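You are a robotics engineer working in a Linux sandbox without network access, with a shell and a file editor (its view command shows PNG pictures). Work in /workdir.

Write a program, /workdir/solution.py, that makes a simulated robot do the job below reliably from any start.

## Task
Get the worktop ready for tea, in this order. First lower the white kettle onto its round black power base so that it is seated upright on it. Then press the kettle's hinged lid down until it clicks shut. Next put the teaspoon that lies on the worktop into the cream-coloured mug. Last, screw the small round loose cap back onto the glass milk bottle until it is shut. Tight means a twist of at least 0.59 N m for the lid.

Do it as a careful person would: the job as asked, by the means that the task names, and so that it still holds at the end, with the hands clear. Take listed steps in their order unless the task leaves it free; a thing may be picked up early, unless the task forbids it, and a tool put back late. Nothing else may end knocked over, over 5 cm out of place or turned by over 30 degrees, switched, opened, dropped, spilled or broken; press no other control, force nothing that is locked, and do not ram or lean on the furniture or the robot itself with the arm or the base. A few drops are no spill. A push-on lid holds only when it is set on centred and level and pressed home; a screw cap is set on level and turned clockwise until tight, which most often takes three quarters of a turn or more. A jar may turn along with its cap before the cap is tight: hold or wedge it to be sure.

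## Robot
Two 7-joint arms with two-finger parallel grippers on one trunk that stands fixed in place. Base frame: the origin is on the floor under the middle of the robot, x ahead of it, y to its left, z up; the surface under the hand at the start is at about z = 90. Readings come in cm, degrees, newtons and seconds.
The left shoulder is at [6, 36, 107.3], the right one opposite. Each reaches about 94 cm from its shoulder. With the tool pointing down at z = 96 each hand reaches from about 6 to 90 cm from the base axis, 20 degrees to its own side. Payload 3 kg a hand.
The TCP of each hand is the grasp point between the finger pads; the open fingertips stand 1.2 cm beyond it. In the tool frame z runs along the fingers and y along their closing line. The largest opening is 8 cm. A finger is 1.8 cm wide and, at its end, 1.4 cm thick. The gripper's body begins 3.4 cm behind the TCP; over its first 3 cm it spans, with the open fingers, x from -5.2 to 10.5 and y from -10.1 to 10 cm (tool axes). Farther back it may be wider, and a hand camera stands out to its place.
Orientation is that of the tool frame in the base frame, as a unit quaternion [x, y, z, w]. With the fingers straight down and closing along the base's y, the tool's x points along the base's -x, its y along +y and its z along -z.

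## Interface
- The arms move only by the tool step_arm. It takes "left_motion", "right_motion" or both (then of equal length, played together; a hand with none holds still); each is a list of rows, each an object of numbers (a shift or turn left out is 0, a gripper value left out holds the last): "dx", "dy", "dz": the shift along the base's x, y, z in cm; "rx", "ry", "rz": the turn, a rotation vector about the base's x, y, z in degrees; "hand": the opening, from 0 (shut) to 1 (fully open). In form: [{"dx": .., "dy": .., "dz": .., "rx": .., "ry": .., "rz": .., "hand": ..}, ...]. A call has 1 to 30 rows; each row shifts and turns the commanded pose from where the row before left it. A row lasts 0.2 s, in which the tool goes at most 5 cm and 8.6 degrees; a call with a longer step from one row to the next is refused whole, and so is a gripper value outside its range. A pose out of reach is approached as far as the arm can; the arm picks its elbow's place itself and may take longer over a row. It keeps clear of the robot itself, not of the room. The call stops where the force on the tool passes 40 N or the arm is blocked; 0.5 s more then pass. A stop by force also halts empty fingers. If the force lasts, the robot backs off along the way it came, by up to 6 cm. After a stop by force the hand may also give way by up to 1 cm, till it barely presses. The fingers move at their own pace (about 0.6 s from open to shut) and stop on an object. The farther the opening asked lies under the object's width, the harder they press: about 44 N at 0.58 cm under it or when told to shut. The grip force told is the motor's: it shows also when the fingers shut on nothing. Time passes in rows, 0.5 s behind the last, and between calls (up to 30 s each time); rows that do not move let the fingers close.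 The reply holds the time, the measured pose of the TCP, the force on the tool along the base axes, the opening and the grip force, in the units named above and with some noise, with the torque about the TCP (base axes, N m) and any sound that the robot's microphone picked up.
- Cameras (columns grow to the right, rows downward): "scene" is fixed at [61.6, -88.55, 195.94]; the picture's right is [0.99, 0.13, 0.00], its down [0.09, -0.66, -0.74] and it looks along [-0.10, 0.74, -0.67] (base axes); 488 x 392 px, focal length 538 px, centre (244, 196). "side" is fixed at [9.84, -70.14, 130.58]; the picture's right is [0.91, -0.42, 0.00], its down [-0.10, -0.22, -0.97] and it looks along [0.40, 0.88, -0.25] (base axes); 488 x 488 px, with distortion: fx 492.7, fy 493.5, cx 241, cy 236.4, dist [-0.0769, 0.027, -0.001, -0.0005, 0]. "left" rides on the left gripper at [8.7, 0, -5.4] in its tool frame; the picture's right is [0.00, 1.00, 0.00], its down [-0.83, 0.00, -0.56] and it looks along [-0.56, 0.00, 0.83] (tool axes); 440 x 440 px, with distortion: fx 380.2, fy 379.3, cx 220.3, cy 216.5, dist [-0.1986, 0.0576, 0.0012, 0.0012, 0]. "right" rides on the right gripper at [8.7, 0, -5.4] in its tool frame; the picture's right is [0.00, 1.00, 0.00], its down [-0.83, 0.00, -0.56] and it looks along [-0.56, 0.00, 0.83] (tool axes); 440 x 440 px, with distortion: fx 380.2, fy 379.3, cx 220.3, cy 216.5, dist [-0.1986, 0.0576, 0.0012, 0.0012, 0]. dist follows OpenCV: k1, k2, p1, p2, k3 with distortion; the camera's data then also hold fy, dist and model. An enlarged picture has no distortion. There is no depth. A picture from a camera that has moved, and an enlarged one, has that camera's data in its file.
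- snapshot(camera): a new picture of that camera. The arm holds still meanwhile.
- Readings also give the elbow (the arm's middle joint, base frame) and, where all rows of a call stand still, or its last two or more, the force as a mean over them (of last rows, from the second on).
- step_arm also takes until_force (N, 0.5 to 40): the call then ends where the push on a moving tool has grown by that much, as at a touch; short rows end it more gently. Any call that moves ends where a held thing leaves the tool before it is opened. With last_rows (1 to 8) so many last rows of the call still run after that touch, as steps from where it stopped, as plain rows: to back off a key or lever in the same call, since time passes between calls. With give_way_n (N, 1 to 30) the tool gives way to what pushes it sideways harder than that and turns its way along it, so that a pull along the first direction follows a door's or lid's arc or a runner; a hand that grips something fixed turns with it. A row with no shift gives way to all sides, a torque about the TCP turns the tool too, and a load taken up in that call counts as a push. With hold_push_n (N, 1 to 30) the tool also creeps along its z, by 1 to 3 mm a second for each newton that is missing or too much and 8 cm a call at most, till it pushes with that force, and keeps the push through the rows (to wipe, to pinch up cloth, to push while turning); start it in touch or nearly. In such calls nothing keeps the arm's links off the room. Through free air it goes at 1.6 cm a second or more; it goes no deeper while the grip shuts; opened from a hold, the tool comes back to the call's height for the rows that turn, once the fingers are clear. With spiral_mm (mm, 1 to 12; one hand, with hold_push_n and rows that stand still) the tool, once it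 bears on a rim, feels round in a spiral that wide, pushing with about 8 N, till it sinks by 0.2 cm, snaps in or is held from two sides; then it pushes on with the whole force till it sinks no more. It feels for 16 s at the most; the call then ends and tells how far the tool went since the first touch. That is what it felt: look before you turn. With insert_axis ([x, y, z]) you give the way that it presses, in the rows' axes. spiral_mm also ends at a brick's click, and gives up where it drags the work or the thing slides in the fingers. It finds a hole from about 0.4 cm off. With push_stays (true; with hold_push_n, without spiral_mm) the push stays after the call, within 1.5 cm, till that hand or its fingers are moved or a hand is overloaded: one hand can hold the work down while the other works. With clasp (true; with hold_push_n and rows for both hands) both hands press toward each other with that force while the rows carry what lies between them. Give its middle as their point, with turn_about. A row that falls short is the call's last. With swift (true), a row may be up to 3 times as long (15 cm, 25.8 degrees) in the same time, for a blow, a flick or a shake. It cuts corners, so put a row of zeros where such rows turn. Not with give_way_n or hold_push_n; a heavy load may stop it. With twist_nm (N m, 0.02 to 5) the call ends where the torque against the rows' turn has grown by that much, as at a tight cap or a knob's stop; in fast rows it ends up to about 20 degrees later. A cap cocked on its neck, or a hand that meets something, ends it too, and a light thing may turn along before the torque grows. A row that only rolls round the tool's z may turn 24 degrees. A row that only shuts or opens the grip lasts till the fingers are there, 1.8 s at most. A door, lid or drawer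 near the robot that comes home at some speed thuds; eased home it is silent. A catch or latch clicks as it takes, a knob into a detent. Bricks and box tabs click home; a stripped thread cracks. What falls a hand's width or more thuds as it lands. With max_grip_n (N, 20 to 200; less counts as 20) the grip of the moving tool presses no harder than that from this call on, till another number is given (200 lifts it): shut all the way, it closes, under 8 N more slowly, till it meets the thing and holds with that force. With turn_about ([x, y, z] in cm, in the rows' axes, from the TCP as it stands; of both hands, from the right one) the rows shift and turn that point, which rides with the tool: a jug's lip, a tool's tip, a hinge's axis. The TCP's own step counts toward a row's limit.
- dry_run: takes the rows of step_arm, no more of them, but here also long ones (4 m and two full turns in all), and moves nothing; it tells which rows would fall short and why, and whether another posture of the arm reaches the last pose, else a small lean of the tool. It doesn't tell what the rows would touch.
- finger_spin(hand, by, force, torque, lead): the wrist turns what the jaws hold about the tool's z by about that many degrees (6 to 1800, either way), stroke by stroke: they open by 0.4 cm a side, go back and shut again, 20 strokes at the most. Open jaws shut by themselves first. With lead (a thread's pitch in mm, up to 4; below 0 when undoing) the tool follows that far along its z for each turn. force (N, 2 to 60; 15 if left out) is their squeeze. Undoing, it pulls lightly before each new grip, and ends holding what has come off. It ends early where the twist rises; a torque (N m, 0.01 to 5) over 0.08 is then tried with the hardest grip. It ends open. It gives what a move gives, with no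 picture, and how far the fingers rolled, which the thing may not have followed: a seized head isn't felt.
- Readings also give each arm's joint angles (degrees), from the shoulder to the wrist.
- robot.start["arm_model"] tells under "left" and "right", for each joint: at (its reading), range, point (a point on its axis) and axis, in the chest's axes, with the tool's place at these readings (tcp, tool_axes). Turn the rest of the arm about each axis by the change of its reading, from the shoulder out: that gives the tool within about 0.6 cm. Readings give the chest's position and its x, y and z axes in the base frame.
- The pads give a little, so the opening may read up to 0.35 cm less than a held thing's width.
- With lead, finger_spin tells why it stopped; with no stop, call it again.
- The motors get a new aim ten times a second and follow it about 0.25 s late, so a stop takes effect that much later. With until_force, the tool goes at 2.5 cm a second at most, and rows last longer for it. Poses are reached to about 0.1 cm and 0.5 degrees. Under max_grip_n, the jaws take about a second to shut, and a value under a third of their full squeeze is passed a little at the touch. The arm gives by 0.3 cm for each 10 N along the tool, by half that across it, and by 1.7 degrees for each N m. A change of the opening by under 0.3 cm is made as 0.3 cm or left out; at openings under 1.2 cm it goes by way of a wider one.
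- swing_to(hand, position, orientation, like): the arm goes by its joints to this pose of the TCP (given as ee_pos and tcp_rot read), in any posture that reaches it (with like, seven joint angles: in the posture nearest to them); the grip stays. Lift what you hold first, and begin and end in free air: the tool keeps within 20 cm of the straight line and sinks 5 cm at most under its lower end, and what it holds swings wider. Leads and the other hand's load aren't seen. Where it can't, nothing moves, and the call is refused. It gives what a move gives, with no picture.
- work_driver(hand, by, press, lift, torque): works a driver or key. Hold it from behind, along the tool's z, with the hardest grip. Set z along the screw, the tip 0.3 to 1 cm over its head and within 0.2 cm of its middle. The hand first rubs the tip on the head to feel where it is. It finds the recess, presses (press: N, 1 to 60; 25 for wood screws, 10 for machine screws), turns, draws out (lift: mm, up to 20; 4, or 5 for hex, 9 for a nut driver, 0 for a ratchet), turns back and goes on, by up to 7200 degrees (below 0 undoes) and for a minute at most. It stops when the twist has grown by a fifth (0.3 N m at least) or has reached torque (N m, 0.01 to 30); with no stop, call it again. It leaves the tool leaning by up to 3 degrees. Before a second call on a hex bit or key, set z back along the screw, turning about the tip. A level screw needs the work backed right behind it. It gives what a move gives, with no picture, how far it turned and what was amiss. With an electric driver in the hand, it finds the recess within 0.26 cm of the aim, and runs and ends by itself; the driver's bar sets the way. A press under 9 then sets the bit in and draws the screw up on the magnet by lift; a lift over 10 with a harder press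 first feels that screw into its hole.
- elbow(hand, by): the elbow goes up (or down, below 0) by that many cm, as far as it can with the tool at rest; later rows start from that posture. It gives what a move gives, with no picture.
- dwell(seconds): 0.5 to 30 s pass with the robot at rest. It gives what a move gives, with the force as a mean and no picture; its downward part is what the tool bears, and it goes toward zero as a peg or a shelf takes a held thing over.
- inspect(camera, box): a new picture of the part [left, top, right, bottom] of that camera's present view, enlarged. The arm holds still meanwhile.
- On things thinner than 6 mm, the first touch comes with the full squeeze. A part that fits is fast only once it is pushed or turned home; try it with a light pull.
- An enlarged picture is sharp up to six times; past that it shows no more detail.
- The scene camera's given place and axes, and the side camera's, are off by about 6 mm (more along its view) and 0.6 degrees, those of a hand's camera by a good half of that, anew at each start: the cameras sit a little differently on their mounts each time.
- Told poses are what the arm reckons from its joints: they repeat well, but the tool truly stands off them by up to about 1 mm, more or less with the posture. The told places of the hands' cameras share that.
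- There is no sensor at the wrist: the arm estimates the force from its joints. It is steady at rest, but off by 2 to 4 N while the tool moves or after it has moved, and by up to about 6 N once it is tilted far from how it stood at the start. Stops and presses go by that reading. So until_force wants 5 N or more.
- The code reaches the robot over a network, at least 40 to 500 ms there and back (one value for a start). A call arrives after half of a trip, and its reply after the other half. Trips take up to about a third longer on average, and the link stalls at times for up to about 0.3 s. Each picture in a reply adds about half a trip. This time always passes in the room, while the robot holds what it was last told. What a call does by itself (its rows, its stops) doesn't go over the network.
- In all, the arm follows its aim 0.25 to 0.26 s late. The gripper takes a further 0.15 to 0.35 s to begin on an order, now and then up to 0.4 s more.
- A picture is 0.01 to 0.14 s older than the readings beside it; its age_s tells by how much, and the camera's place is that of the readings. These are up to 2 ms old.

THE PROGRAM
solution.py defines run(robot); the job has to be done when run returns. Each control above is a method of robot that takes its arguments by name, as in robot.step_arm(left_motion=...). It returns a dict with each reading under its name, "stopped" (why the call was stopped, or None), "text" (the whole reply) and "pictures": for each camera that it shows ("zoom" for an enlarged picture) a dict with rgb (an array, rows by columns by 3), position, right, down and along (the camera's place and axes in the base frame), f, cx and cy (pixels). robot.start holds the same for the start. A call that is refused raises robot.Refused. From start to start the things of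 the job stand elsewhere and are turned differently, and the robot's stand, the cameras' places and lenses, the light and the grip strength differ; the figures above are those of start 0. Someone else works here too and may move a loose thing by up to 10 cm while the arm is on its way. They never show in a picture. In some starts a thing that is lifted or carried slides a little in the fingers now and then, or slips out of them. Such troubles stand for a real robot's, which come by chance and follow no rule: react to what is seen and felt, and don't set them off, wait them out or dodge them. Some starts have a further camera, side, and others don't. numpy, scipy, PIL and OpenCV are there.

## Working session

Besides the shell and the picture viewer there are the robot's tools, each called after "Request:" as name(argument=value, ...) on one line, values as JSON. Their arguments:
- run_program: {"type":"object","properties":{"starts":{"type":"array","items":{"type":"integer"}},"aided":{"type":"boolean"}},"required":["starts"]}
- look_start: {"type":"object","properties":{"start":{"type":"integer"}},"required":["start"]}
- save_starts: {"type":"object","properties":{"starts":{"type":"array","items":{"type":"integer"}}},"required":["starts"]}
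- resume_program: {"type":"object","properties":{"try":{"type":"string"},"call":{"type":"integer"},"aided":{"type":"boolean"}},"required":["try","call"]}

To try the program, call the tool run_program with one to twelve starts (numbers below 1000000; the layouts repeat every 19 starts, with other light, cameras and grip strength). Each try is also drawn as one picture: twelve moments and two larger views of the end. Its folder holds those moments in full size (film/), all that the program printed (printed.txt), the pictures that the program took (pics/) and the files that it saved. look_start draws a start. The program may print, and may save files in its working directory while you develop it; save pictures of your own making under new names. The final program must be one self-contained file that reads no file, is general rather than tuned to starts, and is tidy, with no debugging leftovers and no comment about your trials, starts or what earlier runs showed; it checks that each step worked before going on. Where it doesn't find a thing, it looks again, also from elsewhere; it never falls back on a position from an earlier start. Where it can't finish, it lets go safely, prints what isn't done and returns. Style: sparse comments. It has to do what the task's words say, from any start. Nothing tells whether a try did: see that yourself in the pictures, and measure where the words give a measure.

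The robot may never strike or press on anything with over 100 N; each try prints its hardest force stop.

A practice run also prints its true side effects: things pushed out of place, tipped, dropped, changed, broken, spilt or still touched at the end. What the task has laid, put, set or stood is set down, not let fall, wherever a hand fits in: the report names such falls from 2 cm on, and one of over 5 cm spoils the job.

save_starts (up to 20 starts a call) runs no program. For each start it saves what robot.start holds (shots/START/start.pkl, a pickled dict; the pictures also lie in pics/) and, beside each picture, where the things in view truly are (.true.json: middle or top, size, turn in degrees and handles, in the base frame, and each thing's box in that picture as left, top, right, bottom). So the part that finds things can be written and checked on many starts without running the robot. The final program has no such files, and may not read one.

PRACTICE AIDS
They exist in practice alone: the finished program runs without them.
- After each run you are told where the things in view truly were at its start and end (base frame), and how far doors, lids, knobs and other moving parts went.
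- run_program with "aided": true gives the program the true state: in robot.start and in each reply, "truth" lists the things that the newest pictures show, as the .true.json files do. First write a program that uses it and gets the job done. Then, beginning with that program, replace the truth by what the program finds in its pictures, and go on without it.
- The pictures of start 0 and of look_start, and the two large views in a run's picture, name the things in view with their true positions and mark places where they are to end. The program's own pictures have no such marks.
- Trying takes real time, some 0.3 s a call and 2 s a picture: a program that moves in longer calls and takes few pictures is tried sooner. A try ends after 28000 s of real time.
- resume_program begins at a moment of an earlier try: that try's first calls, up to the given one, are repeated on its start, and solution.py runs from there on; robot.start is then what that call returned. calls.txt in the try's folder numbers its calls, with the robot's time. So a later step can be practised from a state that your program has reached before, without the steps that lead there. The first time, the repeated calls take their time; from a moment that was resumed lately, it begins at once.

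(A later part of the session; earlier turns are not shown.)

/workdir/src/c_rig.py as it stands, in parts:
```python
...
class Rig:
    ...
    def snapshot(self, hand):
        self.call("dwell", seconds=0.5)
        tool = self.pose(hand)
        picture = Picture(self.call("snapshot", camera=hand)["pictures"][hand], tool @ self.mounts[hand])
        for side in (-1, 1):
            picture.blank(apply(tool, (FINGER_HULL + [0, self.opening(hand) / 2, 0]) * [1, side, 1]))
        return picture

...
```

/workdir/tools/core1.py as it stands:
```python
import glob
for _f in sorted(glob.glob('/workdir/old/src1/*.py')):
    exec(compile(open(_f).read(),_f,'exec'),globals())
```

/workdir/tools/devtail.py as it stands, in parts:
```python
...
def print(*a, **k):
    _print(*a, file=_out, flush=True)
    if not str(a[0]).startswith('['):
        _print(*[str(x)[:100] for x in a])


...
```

```bash
cd /workdir; ls runs/058_start2048/pics; python3 - <<'E'
import cv2, numpy as np, glob
fs=sorted(glob.glob('runs/058_start2048/pics/*.png'))
ims=[cv2.resize(cv2.imread(f),(800,800),interpolation=cv2.INTER_CUBIC) for f in fs[-3:-1]]
cv2.imwrite('viz/b2048.png',np.hstack(ims))
E
sed -n 150,330p tools/devtail.py; ls runs/056_start2033; grep -h "twists\|sides\|set_down.*4\.[23]" runs/056_start*/log.txt | cut -c1-220
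```

```text
315_left.json
315_left.png
316_right.json
316_right.png
317_scene.json
317_scene.png
    _log('streaks %.3f' % r, 'tilt', _T.get('lid', {}).get('tilt'))
    return r


def spoon_in_hand(picture, tool, held, rolled):
    _META[-1]['tag'] = 'inhand'
    h, score = _sih(picture, tool, held, rolled)
    t = _T.get('teaspoon')
    _log('spoon_in_hand %.2f' % score, 'rolled', rolled, 'pitch %.0f' % norm(turn_between(held, h)), 'shift', place(h) - place(held),
         'centre', apply(tool @ inv(h), [0, 0, 0.7]), t and (t['centre'], t.get('tilt')))
    return h, score


def spoon_in_mug(picture, mug):
    _META[-1]['tag'] = 'inmug'
    score = _sim(picture, mug)
    _log('spoon_in_mug %.2f' % score)
    return score


def marked(pictures, marks, poses, room):
    r = _marked(pictures, marks, poses, room)
    if _STATE.get('step') == 'shut_lid':
        _log('lid marked %.2f' % r)
    return r


@_patch(Tea, 'cap_is_held')
def _(old, self, picture, cap):
    _META[-1]['tag'] = 'capheld'
    t = _T.get('lid')
    _log('cap_is_held', np.array([likeness([picture], KINDS["cap"], lifted(cap, -s), []) for s in np.arange(0, 0.9, 0.1)]), _err(self, 'cap', cap))
    return old(self, picture, cap)


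@_patch(Tea, 'screw')
def _(old, self, hand, sweep):
    _STATE['tw'], _STATE['side'] = [], []
    try:
        r = old(self, hand, sweep)
        _log('screwed %.2f' % r, 'sweep', sweep, place(self.rig.pose(hand)))
        _STATE['after'] = 1
        return r
    finally:
        _log('twists', *['%.0f' % (100 * t) for t in _STATE['tw']])
        _log('sides', *['%.0f' % t for t in _STATE['side']])


@_patch(Rig, 'twist')
def _(old, self, hand):
    _STATE['tw'].append(old(self, hand))
    _STATE['side'].append(np.hypot(*self.read[hand + '_force'][:2]))
    return old(self, hand)


@_patch(Imprint, 'follow')
def _(old, self, picture, pose, pivot):
    _META[-1]['tag'] = 'follow'
    new, share = old(self, picture, pose, pivot)
    _STATE['follow'] = 's%.2f d%.1f p%.1f a%.0f' % (share, norm(place(new) - place(pose)), norm(apply(new, pivot) - apply(pose, pivot)), norm(turn_between(new, pose)))
    return new, share


@_patch(Load, 'is_fast')
def _(old, self):
    _STATE['follow'] = ''
    r = old(self)
    t = _T.get(_NAMES[_STATE['carry']])
    _STATE['legs'].append('[%.1f w%.2f %s%s%s]' % (place(self.pose())[2] - TOP, self.rig.opening(self.hand), _STATE['follow'], ' t%d' % t.get('tilt', 0) if self.rig.read.get('truth') and t else '', '' if r else ' LOOSE'))
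    return r


@_patch(Kitchen, 'reach')
def _(old, self, hand, plans, *a):
    p = old(self, hand, plans, *a)
    if p.score:
        _log('reach', hand, 'n', len(plans), 'score %.1f' % p.score, p.posture.round(), 'off %.1f' % np.abs(self.rig.joints(hand) - p.posture).max())
    return p


@_patch(Rig, 'grip')
def _(old, self, hand, opening, *a):
    w = old(self, hand, opening, *a)
    if _STATE.pop('after', 0):
        _log('let go', self.read[hand + '_wrist_torque'], self.read[hand + '_force'])
    if opening == 0:
        _STATE['z'] = place(self.pose(hand))[2]
        _log('grip', hand, self.opening(hand), self.read[hand + '_finger_force'], place(self.pose(hand)))
    return w


def _kb():
    k, b = _T.get('kettle'), _T.get('kettle base')
    return ['| kettle', place(_true('kettle')), 't', k.get('tilt'), 'base', place(_true('base')), 'yaw', b.get('yaw'), 't', b.get('tilt')] if k and b else []


@_patch(Tea, 'locate_base')
def _(old, self):
    old(self)
    c = level(cord_over(self.sights["base"][-1], self.at["base"], self.room) - place(self.at["base"]))
    _log('cord', len(c), 'nearest %.1f' % norm(c).min(initial=99), self.cord_is_taut, *_kb())


@_patch(Porter, 'set_down')
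def _(old, self, hand, *a, **k):
    _STATE['down'] = 'x'
    r = old(self, hand, *a, **k)
    _STATE['down'] = ''
    _log('set_down', hand, '%.2f' % r, self.rig.read[hand + '_force'], self.rig.read[hand + '_wrist_torque'], self.rig.opening(hand), *(_kb() if a[0] == 'kettle' else []))
    return r


@_patch(Porter, 'carry')
def _(old, self, hand, name, plans, *a, **k):
    if plans:
        t = plans[0].track
        _log('carry', name, hand, 'from', place(t[0]), 'yaw', yaw_of(t[[0, -1]]).round(), 'to', place(t[-1]), 'entry', (place(t[-2]) - place(t[-1]))[:2].round(1), 'lifts', (place(t)[1:-2, 2] - TOP).round().astype(int), 'open', plans[0].grasp.opening)
    _STATE['carry'], _STATE['legs'] = name, []
    try:
        return old(self, hand, name, plans, *a, **k)
    finally:
        _log('legs', *_STATE['legs'])


for _n in ('seat_kettle', 'shut_lid', 'put_spoon', 'cap_bottle', 'return_bottle', 'stand_clear'):
    def _wrap(n):
        old = getattr(Tea, n)

        def step(self, *a):
            _log('=====', n)
            _STATE['step'] = n
            try:
                return old(self, *a)
            except Trouble as e:
                _log('TROUBLE', e)
                raise
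        step.__name__, step.__doc__ = n, old.__doc__
        setattr(Tea, n, step)
    _wrap(_n)


_run = run


def run(robot):
    try:
        _run(robot)
    finally:
        _log('end; cpu %.0f' % _time.process_time(), 'rss', __import__('resource').getrusage(0).ru_maxrss >> 10)
        _json.dump(_META, open('meta.json', 'w'))
calls.txt
film
film.png
log.txt
meta.json
pics
printed.txt
solution.py
[134.9 #80 p25] set_down left 0.45 [3.1, -2.4, -4.2] [-0.28, -0.6, 0.24] 2.38
[393.7 #212 p51] set_down left -0.17 [1.1, 0.1, -0.3] [0.2, 0.07, 0.13] 4.26
[479.2 #264 p51] twists 4 19 18 2 2 -9 7 3 -2 -12 5 8 6 21 -18 -4 63 75 73 48 51 67 74 60 76 60 77 63 71 53 75 51 59 40 78 51 52 53 69 62 43 25
[479.2 #264 p51] sides 1 1 1 1 1 1 1 1 2 1 1 2 1 2 2 2 3 1 1 1 2 3 1 2 2 1 1 2 0 1 1 1 1 1 1 0 0 1 1 2 1 1
[431.9 #206 p46] set_down right 0.03 [3.2, -1.2, -4.4] [0.02, 0.08, 0.54] 4.29
[497.4 #239 p51] set_down right -0.19 [1.8, -0.4, -0.5] [0.02, 0.17, 0.1] 4.24
[548.5 #269 p51] twists 3 -6 3 1 17 9 8 12 -4 -5 6 -1 -3 1 3 0 41 61 60 80 78 83 88 65 43 63
[548.5 #269 p51] sides 3 2 2 1 1 2 2 0 1 2 1 1 2 1 3 2 3 1 3 1 2 2 2 1 1 2
[639.2 #315 p59] set_down right 0.00 [3.2, 1.7, -5.9] [0.15, -0.05, -0.2] 4.32
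[515.5 #235 p52] set_down left -0.05 [-0.4, -0.9, -4.7] [0.2, -0.11, 0.01] 4.36
[585.0 #268 p57] set_down right 0.36 [-0.5, 1.7, 2.3] [-0.03, -0.19, 0.07] 4.21
[636.6 #294 p57] twists 23 17 20 21 21 21 7 21 29 12 26 11 28 17 13 9 58 76 115
[636.6 #294 p57] sides 2 2 2 2 2 2 2 2 1 1 2 2 0 0 1 0 1 2 1
[742.1 #344 p65] set_down left 0.06 [1.4, -2.2, -1.9] [0.11, -0.13, 0.45] 4.34
[430.2 #230 p54] set_down left 0.01 [0.8, -0.7, -4.8] [-0.1, -0.05, -0.06] 4.3
[485.9 #263 p59] set_down right -0.16 [0.9, 3.3, 2.2] [-0.15, 0.12, -0.13] 4.23
[526.9 #288 p59] twists -1 -5 -5 -9 1 3 -5 4 4 6 -3 -7 -11 -9 2 -3 53 65 70 79 85
[526.9 #288 p59] sides 1 3 1 0 1 1 1 1 1 1 0 2 2 2 1 2 2 1 1 1 2
[604.4 #333 p67] set_down left 0.02 [-0.6, 0.2, -3.9] [-0.04, 0.1, -0.08] 4.35
[423.4 #224 p50] set_down left 0.03 [3.1, 1.3, -3.3] [-0.24, 0.35, -0.12] 4.29
[482.4 #258 p55] set_down left -0.18 [-0.2, -1.5, -0.2] [0.28, 0.08, 0.0] 4.23
[522.0 #282 p55] twists 16 14 19 8 37 24 21 17 17 10 13 12 14 20 12 27 82 83 79 110
[522.0 #282 p55] sides 2 3 0 2 1 2 3 1 3 2 0 2 3 1 1 0 1 1 2 2
[604.6 #330 p63] set_down left -0.01 [3.2, -0.1, -2.0] [-0.33, 0.36, 0.26] 4.32
[568.7 #279 p60] set_down right 0.48 [-0.3, -0.2, -0.1] [0.02, -0.09, 0.02] 4.25
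[641.7 #323 p60] twists 5 7 8 -5 10 -8 5 6 3 -1 9 19 14 5 -10 1 29 49 64 58 57 59 70 63 75 67 85 70 54 54 65 62 72 50
[641.7 #323 p60] sides 4 4 6 5 5 5 5 5 4 5 4 3 4 3 4 5 4 4 1 1 1 1 0 0 1 0 1 1 1 0 0 1 0 0
[803.7 #414 p76] set_down right 0.04 [-0.2, 1.4, -4.8] [-0.19, 0.01, 0.07] 4.3
[488.7 #266 p62] set_down left -0.03 [-0.6, 2.3, -3.5] [-0.09, -0.17, -0.24] 4.32
[546.2 #299 p67] set_down left -0.18 [-2.2, 1.6, 2.3] [-0.06, -0.17, -0.07] 4.26
[575.5 #320 p67] twists 4 -6 4 -6 -19 3 -4 -3 3 -10 -5 9 -6 -6 -7 2 39 36 60 73 81
[575.5 #320 p67] sides 2 1 2 1 1 2 2 1 2 1 0 2 1 1 2 1 2 2 1 1 3
[661.2 #369 p75] set_down left 0.06 [0.3, 0.9, -5.6] [0.12, -0.23, -0.18] 4.28
[427.4 #222 p49] set_down right 0.02 [1.7, 1.3, -3.3] [-0.27, -0.09, 0.04] 4.33
[492.8 #258 p54] set_down right 0.39 [-1.4, 1.3, 1.9] [-0.15, -0.3, 0.14] 4.25
[540.9 #287 p54] twists 6 5 15 -21 15 9 9 -2 7 8 21 1 -13 -7 6 4 52 58 36 64 89 99
[540.9 #287 p54] sides 2 4 4 5 4 6 4 5 5 5 4 4 4 4 4 4 3 4 1 2 1 1
[630.6 #339 p62] set_down right 0.03 [2.9, -1.9, -8.1] [-0.2, -0.32, 0.42] 4.33
[626.5 #289 p64] set_down right -0.16 [0.8, -0.2, 0.8] [-0.05, 0.26, 0.06] 4.25
[675.0 #314 p64] twists 14 6 3 15 12 20 -8 12 -1 16 18 15 12 12 9 -2 56 51 68 81 103
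[675.0 #314 p64] sides 2 3 1 1 2 0 1 1 2 2 1 1 2 2 0 1 0 1 2 1 1
[416.6 #220 p50] set_down left -0.01 [-1.3, -0.3, -3.0] [0.48, 0.41, 0.35] 4.32
[477.2 #254 p55] set_down left 0.41 [2.4, -0.3, 1.8] [0.03, -0.18, 0.14] 4.22
[516.5 #279 p55] twists 25 0 9 16 13 2 1 2 21 7 9 10 7 6 24 13 19 61 90
[516.5 #279 p55] sides 2 2 0 3 2 3 3 1 2 2 2 1 1 2 3 1 2 2 1
[598.9 #328 p63] set_down left -0.02 [2.7, 0.9, -2.6] [0.62, 0.25, 0.2] 4.29
[547.4 #253 p58] set_down left 0.08 [0.4, 0.4, -3.2] [0.2, 0.05, 0.03] 4.29
[610.0 #283 p63] set_down right -0.18 [0.3, -0.7, -0.2] [-0.02, -0.24, 0.14] 4.21
[658.1 #308 p63] twists 6 10 24 5 9 12 7 -16 -5 16 3 -8 2 4 -4 9 54 71 53 77 104
[658.1 #308 p63] sides 2 2 1 1 2 4 2 1 1 1 2 3 1 2 2 2 1 0 1 1 1
[757.5 #357 p71] set_down left 0.00 [1.3, 0.0, -1.8] [-0.03, -0.2, 0.0] 4.34
[524.6 #282 p65] set_down right -0.02 [-2.0, 0.4, -4.1] [-0.05, -0.06, -0.36] 4.24
[579.0 #314 p70] set_down left 0.37 [0.9, 0.3, 3.0] [-0.06, 0.15, 0.07] 4.26
[607.5 #335 p70] twists 2 5 13 15 -7 -8 -4 1 6 0 -1 -3 -6 8 12 0 27 76
[607.5 #335 p70] sides 0 1 3 4 3 3 3 4 3 3 3 4 3 3 2 4 2 3
[682.1 #382 p78] set_down right 1.49 [-4.2, 2.0, 0.4] [-0.14, 0.15, -0.6] 4.21
[750.0 #424 p86] set_down right 0.02 [-3.6, 0.9, -4.8] [0.02, -0.13, -0.22] 4.26
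```

View /workdir/viz/b2048.png

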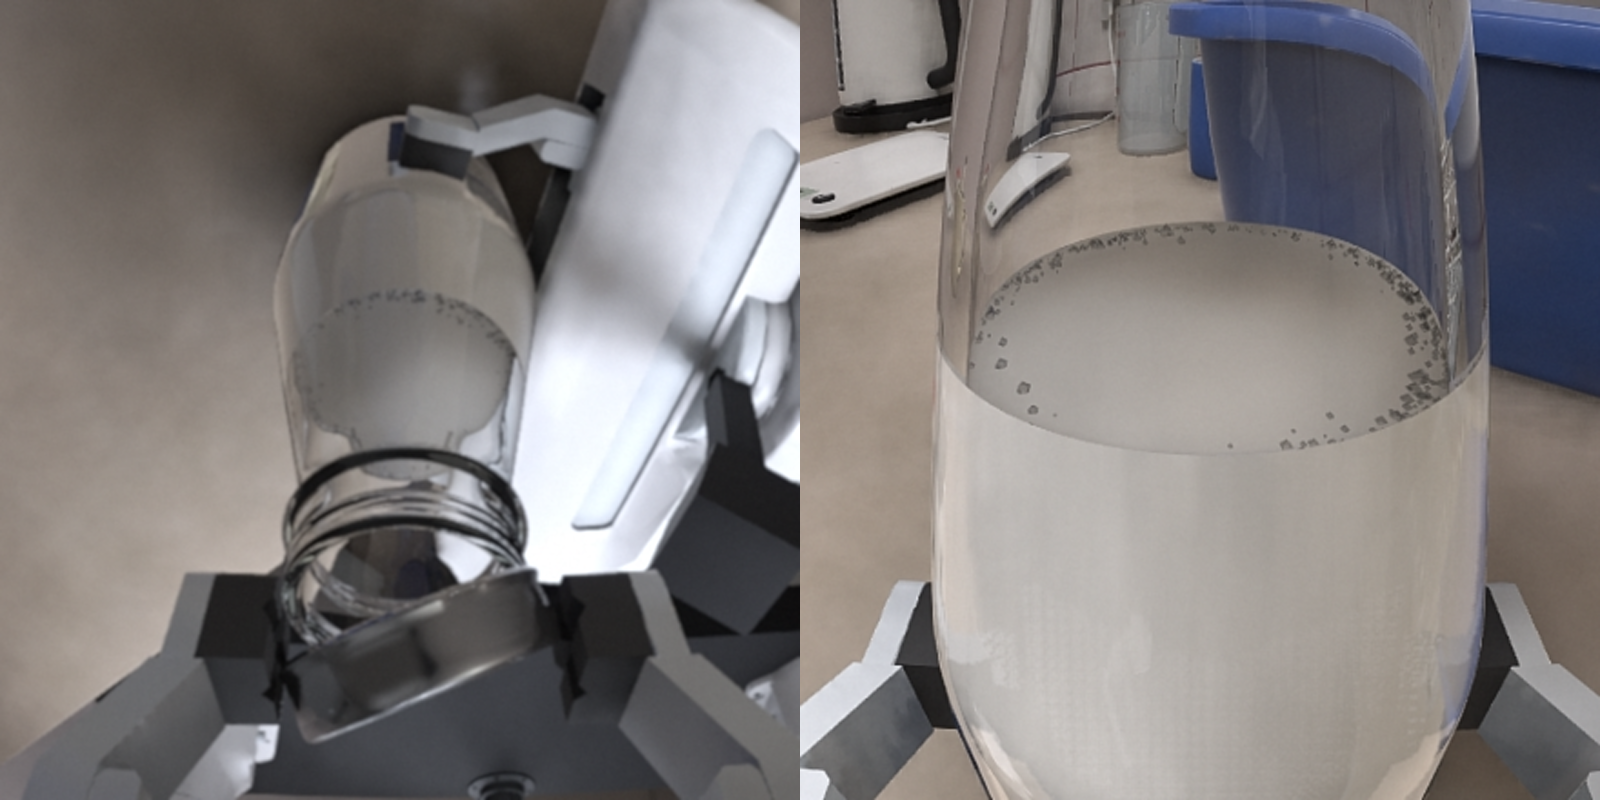

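```bash
cd /workdir && cat > solution.py <<'E'
import numpy as np
def run(robot):
    s = robot.start
    def show(r):
        print(r["t"], r["left_ee_pos"], r["left_force"], r["left_wrist_torque"], r["left_gripper_width"], r["right_ee_pos"], r["right_force"], r.get("heard"), r["stopped"])
    show(s)
    robot.snapshot(camera="left")
    r = s
    for k in range(8):
        f = np.array(r["left_force"]) * 0.008 / 4
        r = robot.step_arm(left_motion=[dict(dx=f[0], dy=f[1], rz=-3.75)] * 4, hold_push_n=6)
        show(r)
        if k in (0, 1, 3, 5, 7):
            robot.snapshot(camera="left")
E
```

```text
(no output)
```

Request:
resume_program(try="057_start2048", call=252)

```text
start 2048: the program ran to its end; ended at 512 s after 14 calls; force stops 0; side effects: milk bottle was pushed out of place; milk bottle is still touched; milk bottle/cap is still touched; picture: runs/059_start2048/film.png
truly, at the start (base frame, cm): kettle middle [13.9, 70.7, 99.8], turned 20.0 degrees; kettle base top [47.0, 103.3, 91.7], turned -161.0 degrees; kettle lid middle [15.9, 71.5, 115.6], turned to 81.8 degrees (shut 0.0, open 82.0); teaspoon middle [45.0, 33.6, 90.7], turned -143.0 degrees; mug middle [38.4, 48.0, 94.7], turned -147.0 degrees; glass milk bottle middle [63.1, 50.4, 99.4], turned -143.0 degrees
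truly, at the end (base frame, cm): kettle middle [49.3, 101.0, 101.4], turned -47.0 degrees; kettle base top [47.0, 103.3, 91.7], turned -161.0 degrees; kettle lid middle [47.4, 103.1, 111.5], turned to -0.0 degrees (shut 0.0, open 82.0); teaspoon middle [40.8, 47.0, 97.1], turned 112.0 degrees; mug middle [38.4, 48.0, 94.7], turned -147.0 degrees; glass milk bottle middle [66.3, 13.8, 99.4], turned -144.0 degrees; lid middle [66.3, 14.1, 109.4], turned -160.0 degrees; washing up bowl middle [90.9, 40.0, 97.5], turned -45.0 degrees
truly, parts that move: kettle lid turns from 0 (shut) to 82 (open) degrees: 81.8 at the start, -0 to 81.8 on the way, -0 at the end; kettle switch turns from 0 (shut) to 14 (open) degrees: 0 at the start, 0 to 0 on the way, 0 at the end; dial turns from 0 (shut) to 355 (open) degrees: 0 at the start, 0 to 0 on the way, 0 at the end; kitchen scale tare button slides from 0 (shut) to 2 (open) mm: -0 at the start, -0 to -0 on the way, -0 at the end; top drawer slides from 0 (shut) to 475 (open) mm: 0 at the start, 0 to 0 on the way, 0 at the end; second drawer slides from 0 (shut) to 475 (open) mm: 0 at the start, 0 to 0 on the way, 0 at the end; left crockery cupboard door turns from 0 (shut) to 108 (open) degrees: 0 at the start, 0 to 0 on the way, 0 at the end; dishwasher power button slides from 0 (shut) to 2 (open) mm: -0 at the start, -0 to -0 on the way, -0 at the end
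498.4 [66.14, 14.15, 110.09] [-0.5, 0.5, 1.6] [-0.01, 0.05, -0.07] 4.27 [66.17, 13.67, 96.84] [1.1, 0.2, -1.1] None stopped in row 11 (left hand): the force on the tool changed by as much as was asked; the commanded pose now lies on the row's line, as far along as the tool got
500.2 [66.16, 14.09, 110.08] [1.6, 1.2, 5.6] [-0.24, 0.15, 0.0] 4.27 [66.16, 13.67, 96.85] [1.1, 0.1, -1.1] None None
501.9 [66.21, 14.13, 110.09] [2.6, 1.7, 7.4] [-0.23, 0.03, -0.1] 4.27 [66.16, 13.67, 96.85] [1.3, 0.4, -1.3] None None
503.7 [66.26, 14.11, 110.06] [0.8, -0.1, 7.4] [0.04, 0.0, -0.1] 4.27 [66.16, 13.67, 96.84] [1.2, 0.0, -1.2] None None
505.2 [66.24, 14.12, 110.07] [0.7, 1.5, 4.9] [-0.08, 0.02, -0.08] 4.27 [66.17, 13.67, 96.84] [1.0, 0.1, -1.1] None None
507.0 [66.25, 14.08, 110.07] [1.8, 1.6, 6.4] [-0.32, 0.09, -0.11] 4.27 [66.16, 13.67, 96.84] [1.3, 0.3, -1.1] None None
508.4 [66.2, 14.19, 110.08] [0.9, -0.1, 7.7] [0.07, 0.08, -0.1] 4.27 [66.16, 13.67, 96.84] [1.7, 0.9, -1.1] None None
510.2 [66.19, 14.17, 110.09] [0.8, -0.9, 5.0] [0.0, -0.08, 0.02] 4.27 [66.16, 13.67, 96.84] [1.3, 0.2, -1.0] None None
511.7 [66.21, 14.16, 110.09] [0.2, -0.8, 7.2] [-0.12, -0.04, -0.03] 4.27 [66.16, 13.67, 96.84] [0.7, 0.0, -1.0] None None
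```

```bash
cd /workdir; python3 - <<'E'
import cv2, numpy as np, glob
fs=sorted(glob.glob('runs/059_start2048/pics/*left.png'))
ims=[cv2.resize(cv2.imread(f)[140:,70:370],(500,500),interpolation=cv2.INTER_CUBIC) for f in fs[-6:]]
cv2.imwrite('viz/b2048.png',np.vstack([np.hstack(ims[:3]),np.hstack(ims[3:])]))
E
```

```text
(no output)
```

View /workdir/viz/b2048.png

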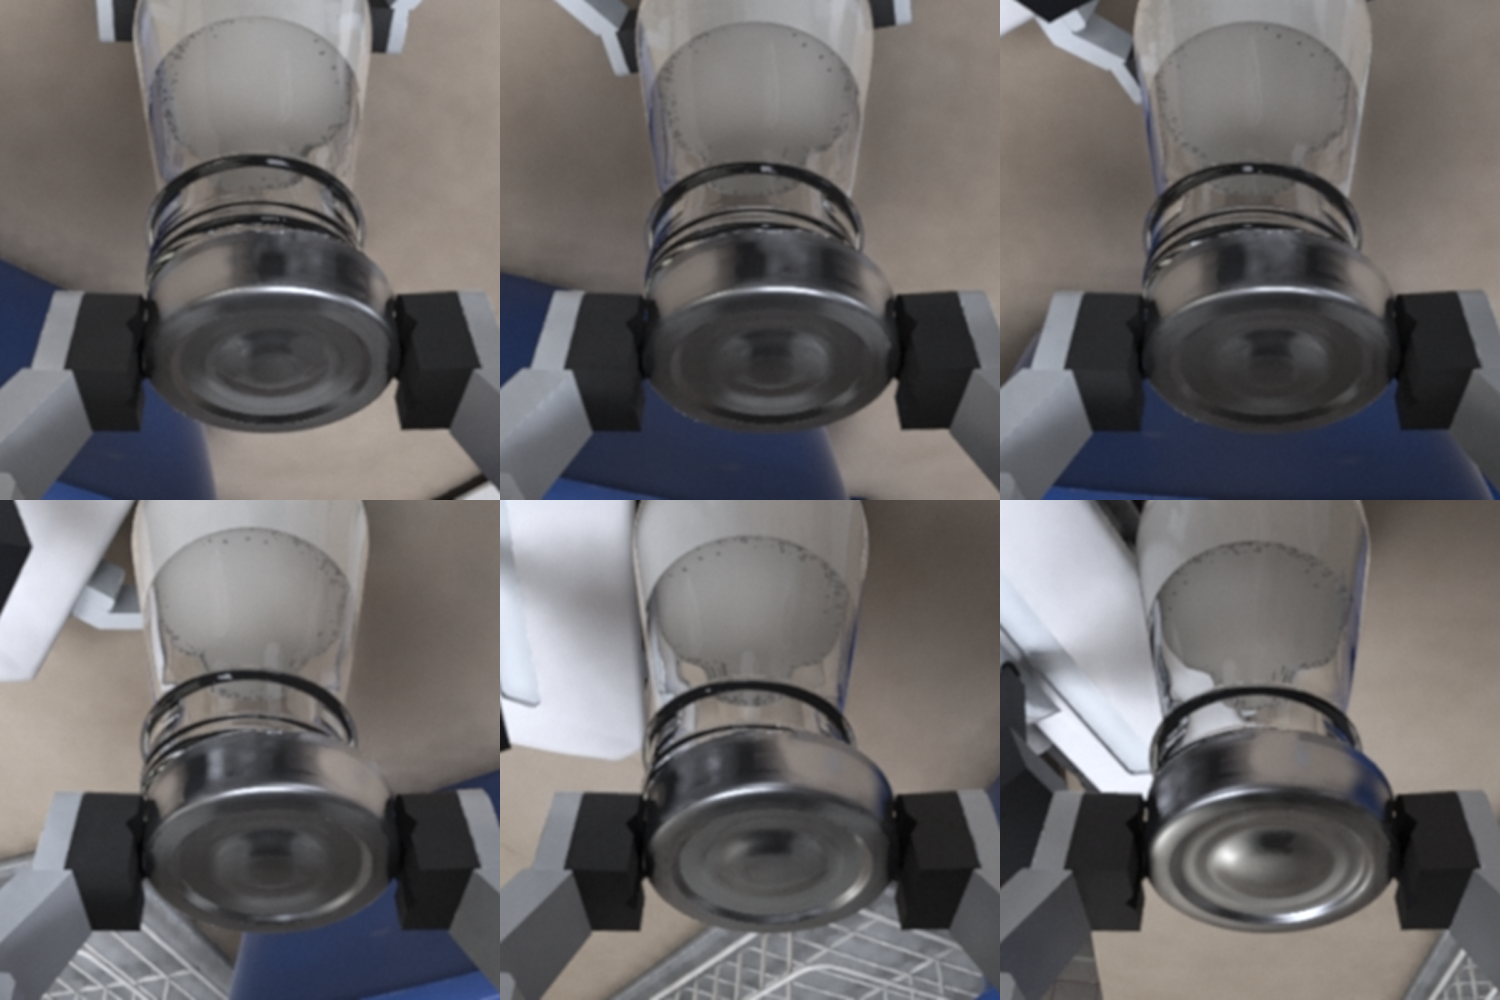

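```bash
cd /workdir && cat > solution.py <<'E'
import numpy as np
def run(robot):
    s = robot.start
    def show(r):
        print(r["t"], r["left_ee_pos"], r["left_force"], r["left_wrist_torque"], r["left_gripper_width"], r["right_ee_pos"], r["right_force"], r.get("heard"), r["stopped"])
    show(s)
    r = robot.step_arm(left_motion=[{}] * 5, hold_push_n=6, spiral_mm=6)
    show(r)
    print(r["text"][-700:])
    robot.snapshot(camera="left")
    for k in range(11):
        f = np.array(r["left_force"]) * 0.008 / 4
        r = robot.step_arm(left_motion=[dict(dx=f[0], dy=f[1], rz=-3.75)] * 4, hold_push_n=6)
        show(r)
    robot.snapshot(camera="left")
    r = robot.step_arm(left_motion=[dict(dz=0.2)] * 5, until_force=12)
    show(r)
    robot.snapshot(camera="left")
E
python3 - <<'E'
import cv2, numpy as np, glob, re
seen={}
for f in sorted(glob.glob('runs/*/pics/000_left.png')+glob.glob('shots/*/pics/*left.png')+glob.glob('pics/*left.png')):
    m=re.search(r'start(\d+)|shots/(\d+)',f)
    if not m: continue
    s=int(m.group(1) or m.group(2))
    if s in seen: continue
    out=[]
    for h in ('left','right'):
        im=cv2.imread(f.replace('left',h))
        if im is None: break
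        g=im.mean(2); out+= [np.median(g),(im.min(2)>245).mean()]
    if len(out)==4: seen[s]=out
print(len(seen))
for s,o in sorted(seen.items(),key=lambda kv:-max(kv[1][0],kv[1][2]))[:14]: print(s,s%19,np.round(o,2))
print()
for s,o in sorted(seen.items(),key=lambda kv:min(kv[1][0],kv[1][2]))[:6]: print(s,s%19,np.round(o,2))
print()
for s,o in seen.items():
    if s%19==18: print(s,np.round(o,2))
E
```

```text
134
2051 18 [254.67   0.79 125.     0.  ]
43 5 [1.2033e+02 0.0000e+00 1.8133e+02 3.0000e-02]
19 0 [1.3767e+02 0.0000e+00 1.7733e+02 1.0000e-02]
112 17 [134.33   0.   165.67   0.  ]
61 4 [1.5533e+02 0.0000e+00 1.6400e+02 1.0000e-02]
2047 14 [1.5967e+02 1.0000e-02 1.5833e+02 0.0000e+00]
14 14 [134.   0. 157.   0.]
123 9 [132.33   0.   157.     0.  ]
8 8 [123.33   0.   155.67   0.  ]
37 18 [114.     0.   155.67   0.  ]
68 11 [130.67   0.   155.67   0.  ]
2003 8 [121.67   0.   155.33   0.  ]
122 8 [131.67   0.   155.     0.  ]
72 15 [1.5400e+02 0.0000e+00 1.2833e+02 1.0000e-02]

2029 15 [88.67  0.   82.67  0.  ]
2049 16 [115.     0.    90.33   0.  ]
58 1 [ 93.67   0.   121.67   0.  ]
129 15 [ 93.67   0.   112.33   0.  ]
2005 10 [ 94.33   0.   101.     0.  ]
73 16 [95.67  0.   97.33  0.  ]

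18 [126.   0. 132.   0.]
37 [114.     0.   155.67   0.  ]
75 [106.33   0.   120.     0.  ]
2013 [116.33   0.   136.67   0.  ]
2032 [140.33   0.   144.67   0.  ]
2051 [254.67   0.79 125.     0.  ]
113 [124.33   0.   134.33   0.  ]
```

Request:
resume_program(try="057_start2048", call=252)

```text
start 2048: the program ran to its end; ended at 526 s after 16 calls; force stops 0; side effects: milk bottle was pushed out of place; milk bottle is still touched; milk bottle/cap is still touched; picture: runs/060_start2048/film.png
truly, at the start (base frame, cm): kettle middle [13.9, 70.7, 99.8], turned 20.0 degrees; kettle base top [47.0, 103.3, 91.7], turned -161.0 degrees; kettle lid middle [15.9, 71.5, 115.6], turned to 81.8 degrees (shut 0.0, open 82.0); teaspoon middle [45.0, 33.6, 90.7], turned -143.0 degrees; mug middle [38.4, 48.0, 94.7], turned -147.0 degrees; glass milk bottle middle [63.1, 50.4, 99.4], turned -143.0 degrees
truly, at the end (base frame, cm): kettle middle [49.3, 101.0, 101.4], turned -47.0 degrees; kettle lid middle [47.4, 103.1, 111.5], turned to -0.0 degrees (shut 0.0, open 82.0); mug middle [38.4, 48.0, 94.7], turned -147.0 degrees; glass milk bottle middle [66.3, 13.8, 99.4], turned -144.0 degrees; lid middle [66.3, 13.7, 108.7], turned 155.0 degrees; washing up bowl middle [90.9, 40.0, 97.5], turned -45.0 degrees
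truly, parts that move: kettle lid turns from 0 (shut) to 82 (open) degrees: 81.8 at the start, -0 to 81.8 on the way, -0 at the end
on the tool changed by as much as was asked; the commanded pose now lies on the row's line, as far along as the tool got
506.8 [66.28, 13.68, 109.56] [1.2, 1.3, 1.8] [-0.09, -0.03, -0.14] 4.27 [66.15, 13.69, 96.84] [0.1, 1.6, -1.2] None stopped in row 5 (left hand): it sank and bears again, or is held from two sides; the commanded pose is now the measured one
30.1, 135.4]
right_ee_pos: [66.15, 13.69, 96.84]
right_tcp_rot: [0.549, 0.438, 0.554, -0.447]
right_force: [0.1, 1.6, -1.2]
right_mean force: [0.7, 0.76, -0.93]
right_wrist_torque: [0.26, -0.09, 0.31]
right_gripper_width: 6.99
right_finger_force: 39.9
right_joint angles: [4.6, 46.5, 33.5, 94.0, 111.2, 47.8, 27.5]
right_elbow: [33.2, -29.31, 124.1]
left joints allow a turn about the tool's z of: [340.0, -20.0]
the left tool went since the first touch: [0.11, -0.49, -0.53]
chest position: [0.02, 0.0, 107.31]
chest axes: [[1.0, 0.0, 0.0], [0.0, 1.0, 0.0], [0.0, 0.0, 1.0]]
stopped in row 5 (left hand): it sank and bears again, or is held from two sides; the commanded pose is now the measured one
508.6 [66.27, 13.69, 109.54] [-1.0, 0.8, 4.9] [0.19, -0.03, -0.09] 4.27 [66.15, 13.69, 96.84] [0.8, 1.5, -1.4] None None
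510.1 [66.26, 13.68, 109.52] [-0.2, 0.5, 5.0] [0.25, 0.08, 0.03] 4.27 [66.16, 13.68, 96.84] [0.8, 1.4, -1.3] None None
511.6 [66.26, 13.69, 109.51] [-2.4, 1.0, 7.9] [0.22, 0.12, 0.0] 4.27 [66.17, 13.68, 96.84] [1.5, 0.5, -1.5] None None
513.0 [66.24, 13.71, 109.47] [-1.5, 1.6, 6.0] [0.29, 0.13, 0.02] 4.27 [66.17, 13.67, 96.84] [1.7, 0.2, -0.6] None None
514.5 [66.25, 13.71, 109.46] [-1.5, 2.3, 5.7] [0.06, 0.18, 0.0] 4.27 [66.18, 13.66, 96.85] [1.6, -0.5, -0.3] None None
516.0 [66.27, 13.74, 109.45] [-2.4, 2.3, 5.9] [0.27, -0.04, 0.03] 4.27 [66.18, 13.67, 96.85] [2.9, 0.1, -0.8] None None
517.5 [66.29, 13.75, 109.44] [-1.3, 1.5, 5.3] [0.31, 0.05, 0.0] 4.27 [66.19, 13.66, 96.85] [3.1, -0.1, -0.6] None None
519.0 [66.31, 13.72, 109.42] [-1.9, 3.7, 5.8] [0.32, -0.02, 0.04] 4.27 [66.19, 13.64, 96.85] [3.7, -0.2, -0.9] None None
520.5 [66.29, 13.79, 109.4] [-1.3, 1.5, 5.9] [0.38, -0.11, 0.0] 4.27 [66.17, 13.65, 96.85] [2.6, -0.3, -0.7] None None
522.0 [66.28, 13.83, 109.38] [0.2, 1.3, 4.4] [0.18, -0.18, 0.03] 4.27 [66.17, 13.65, 96.85] [2.5, -0.1, -0.3] None None
523.5 [66.28, 13.84, 109.36] [1.6, 4.0, 7.0] [-0.02, -0.03, -0.01] 4.27 [66.16, 13.65, 96.84] [3.0, -0.4, 0.2] None None
525.5 [66.25, 13.78, 109.4] [2.9, 3.6, -9.4] [-0.08, -0.22, -0.01] 4.27 [66.12, 13.66, 96.88] [0.1, -1.6, 2.0] None None
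```

```bash
cd /workdir && grep -l spiral -r old extra exp tools runs/*/solution.py | head; cat exp/lib.py; cat exp/conf2.py | head -60; grep -h "cap_is_held" -A8 runs/056_start2035/log.txt | cut -c1-200
```

```text
runs/060_start2048/solution.py
import sys,time; sys.path.insert(0,'/workdir/tools')
from core1 import *
from cam import Cam
np.set_printoptions(precision=2,suppress=True,linewidth=200)
BOXES=[[(0,50),(-300,50),(0,300)],[(-300,50),(0,50),(0,300)],[(-73,0),(-300,0),(0,90)],[(-33,0),(-140,-54),(142,300)],[(-29,0),(-140,-54),(140,300)],[(-38,0),(-140,-85),(146,300)],[(-21,0),(-60,0),(148,300)],[(-10,0),(-60,0),(131,300)],
       [(-49,0),(-130,-72),(90,105)],[(-46,-23),(-50,-31),(90,92)],[(-21,0),(-75,-44),(90,106)],[(-45,-37),(-12,-4),(90,96)]]
class B(Rig):
    def __init__(s,robot,corner,ang=0):
        Rig.__init__(s,robot); s.room=frame([*corner,0],turn(UP,ang)); s.t0=time.time()
    def call(s,name,**k):
        r=Rig.call(s,name,**k); s.last=r
        if r['stopped']: print('  STOPPED',name,r['stopped'])
        return r
    def show(s,h,tag=''):
        r=s.last
        extra={k:v for k,v in r.items() if not k.startswith(('left_','right_','chest','truth','pictures','text','left joints','right joints','stop','hardest')) and k not in('t',)}
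        print(tag,'t',r.get('t'),'(%.0f)'%(time.time()-s.t0),'p',s.pose(h)[:3,3],'F',r.get(h+'_mean force',r.get(h+'_force')),'T',r.get(h+'_wrist_torque'),'w',r.get(h+'_gripper_width'),'ff',r.get(h+'_finger_force'),'q',np.round(s.joints(h)).astype(int).tolist(),extra or '')
    def snap(s,c): return Cam(s.call('snapshot',camera=c)['pictures'][c])
    def zoom(s,c,P,rad,cam=None):
        if cam is None: cam=Cam(s.robot.start['pictures'][c]) if c in('side','scene') and c in s.robot.start['pictures'] else s.snap(c)
        u=cam.project(P); w=rad*cam.fx/np.linalg.norm(P-cam.pos)
        H,W=cam.rgb.shape[:2]; w=min(w,H/2-1); u=np.clip(u,w,[W-w,H-w])
        return Cam(s.call('inspect',camera=c,box=[int(u[0]-w),int(u[1]-w),int(u[0]+w),int(u[1]+w)])['pictures']['zoom'])
    def thing(s,n):
        for t in s.read['truth']:
            if t['name']==n: return t
    def space(s,h,cyl=(),**k):
        o=HANDS[1-HANDS.index(h)]
        c,r=s.arms[o].balls(s.joints(o)[None],np.vstack([HAND_BALLS,finger_balls(8)]))
        return Space(s.arms[h],Obstacles(s.room,BOXES,list(cyl)+[(-13,0,7,0,165)],np.c_[c[0],r+2]),**k)
    def plan(s,h,poses,sp,sp2=None):
        A=s.arms[h]; q=A.postures(poses[0],s.joints(h),100)
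        tr,g=A.follow(q,through(poses,3,8) if len(poses)>1 else poses)
        c=np.minimum(sp.clearance(q),(sp2 or sp).clearance(tr).min(1)); sl=A.slack(tr).min(1)
        sc=np.minimum(c,4)+np.minimum(sl,20)*.15-norm(q-s.joints(h))*.005-100*~g
        i=np.argmax(sc); print('plan',len(q),g.sum(),c[i],sl[i],q[i].round()); assert g[i] and c[i]>-0.5
        return q[i]
    def go(s,h,q,sp):
        p=sp.route(s.joints(h),q); s.travel(h,p); print('route',len(p),'err',np.abs(s.joints(h)-q).max())
TIMER={0:(69,48),1:(69,53),2:(64,58),3:(69,53),4:(64,48),6:(69,48),7:(74,48),8:(69,53),9:(69,53),10:(69,48),11:(74,48),12:(74,53),13:(74,48),14:(69,53),16:(64,48),17:(64,48),18:(69,53)}
def corner(s):
    s%=19
    return ((44,124.2),45) if s in(5,15) else ((TIMER[s][0]+40.5,TIMER[s][1]+7.5),0)
def cyls(th):
    k=th['kettle']; d=heading(k['yaw']); ax=np.array([*k['centre'][:2],90])-3.1*d
    m=th['mug']; mc=np.array(m['centre'])-1.9*heading(m['yaw']); b=th['glass milk bottle']['centre']
    kc=[(*ax[:2],7.8,90,98),(*ax[:2],7.0,98,110),(*(ax+12.6*d)[:2],1.5,93,109)]+[(*(ax+5.8*d+s*np.cross(UP,d))[:2],2,110,121) for s in(-4,0,4)]
    return ax,kc,[(*mc[:2],4,90,99.5),(*(mc+5.5*heading(m['yaw']))[:2],2.2,92,99),(*b[:2],3.6,90,102),(*b[:2],2.4,102,109)]
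import sys; sys.path.insert(0,'/workdir/tools')
from rv import *
R=Run(35,10); kind=KINDS['bottle']; ims=[]
for i in (46,54,64):
    p=R.pic(i); T=R.truth(i)['bottle']; A=R.at(i)['bottle']
    for nm,s in (('truth',T),('prior',A)):
        f=fit([p],kind,s,[]); print(i,nm,(place(s)-place(T)).round(2),(place(f)-place(T)).round(2),'%.2f -> %.2f'%(likeness([p],kind,s,[]),likeness([p],kind,f,[])), 'view',p.pose[:3,2].round(2))
        if nm=='prior': ims.append(show(p,[(kind,f)],1.2,str(i)))
save(ims,3)
[480.3 #261 p59] cap_is_held [ 0.43  0.45  0.39  0.23  0.25  0.21  0.16  0.05 -0.01] at [ 54.06   8.27 113.42  89.55]
[480.3 #261 p59] confirm bottle 0.30 at [54.1   8.24 90.   -0.02]
[485.9 #263 p59] set_down right -0.16 [0.9, 3.3, 2.2] [-0.15, 0.12, -0.13] 4.23
[523.2 #285 p59] grip right 4.23 43.4 [ 54.08   8.27 108.97]
[526.9 #288 p59] screwed 0.88 sweep 260 [ 54.11   8.27 108.97]
[526.9 #288 p59] twists -1 -5 -5 -9 1 3 -5 4 4 6 -3 -7 -11 -9 2 -3 53 65 70 79 85
[526.9 #288 p59] sides 1 3 1 0 1 1 1 1 1 1 0 2 2 2 1 2 2 1 1 1 2
[528.5 #289 p59] let go [-0.18, 0.03, -0.03] [0.2, 1.3, 0.3]
[535.6 #292 p59] ===== return_bottle
```

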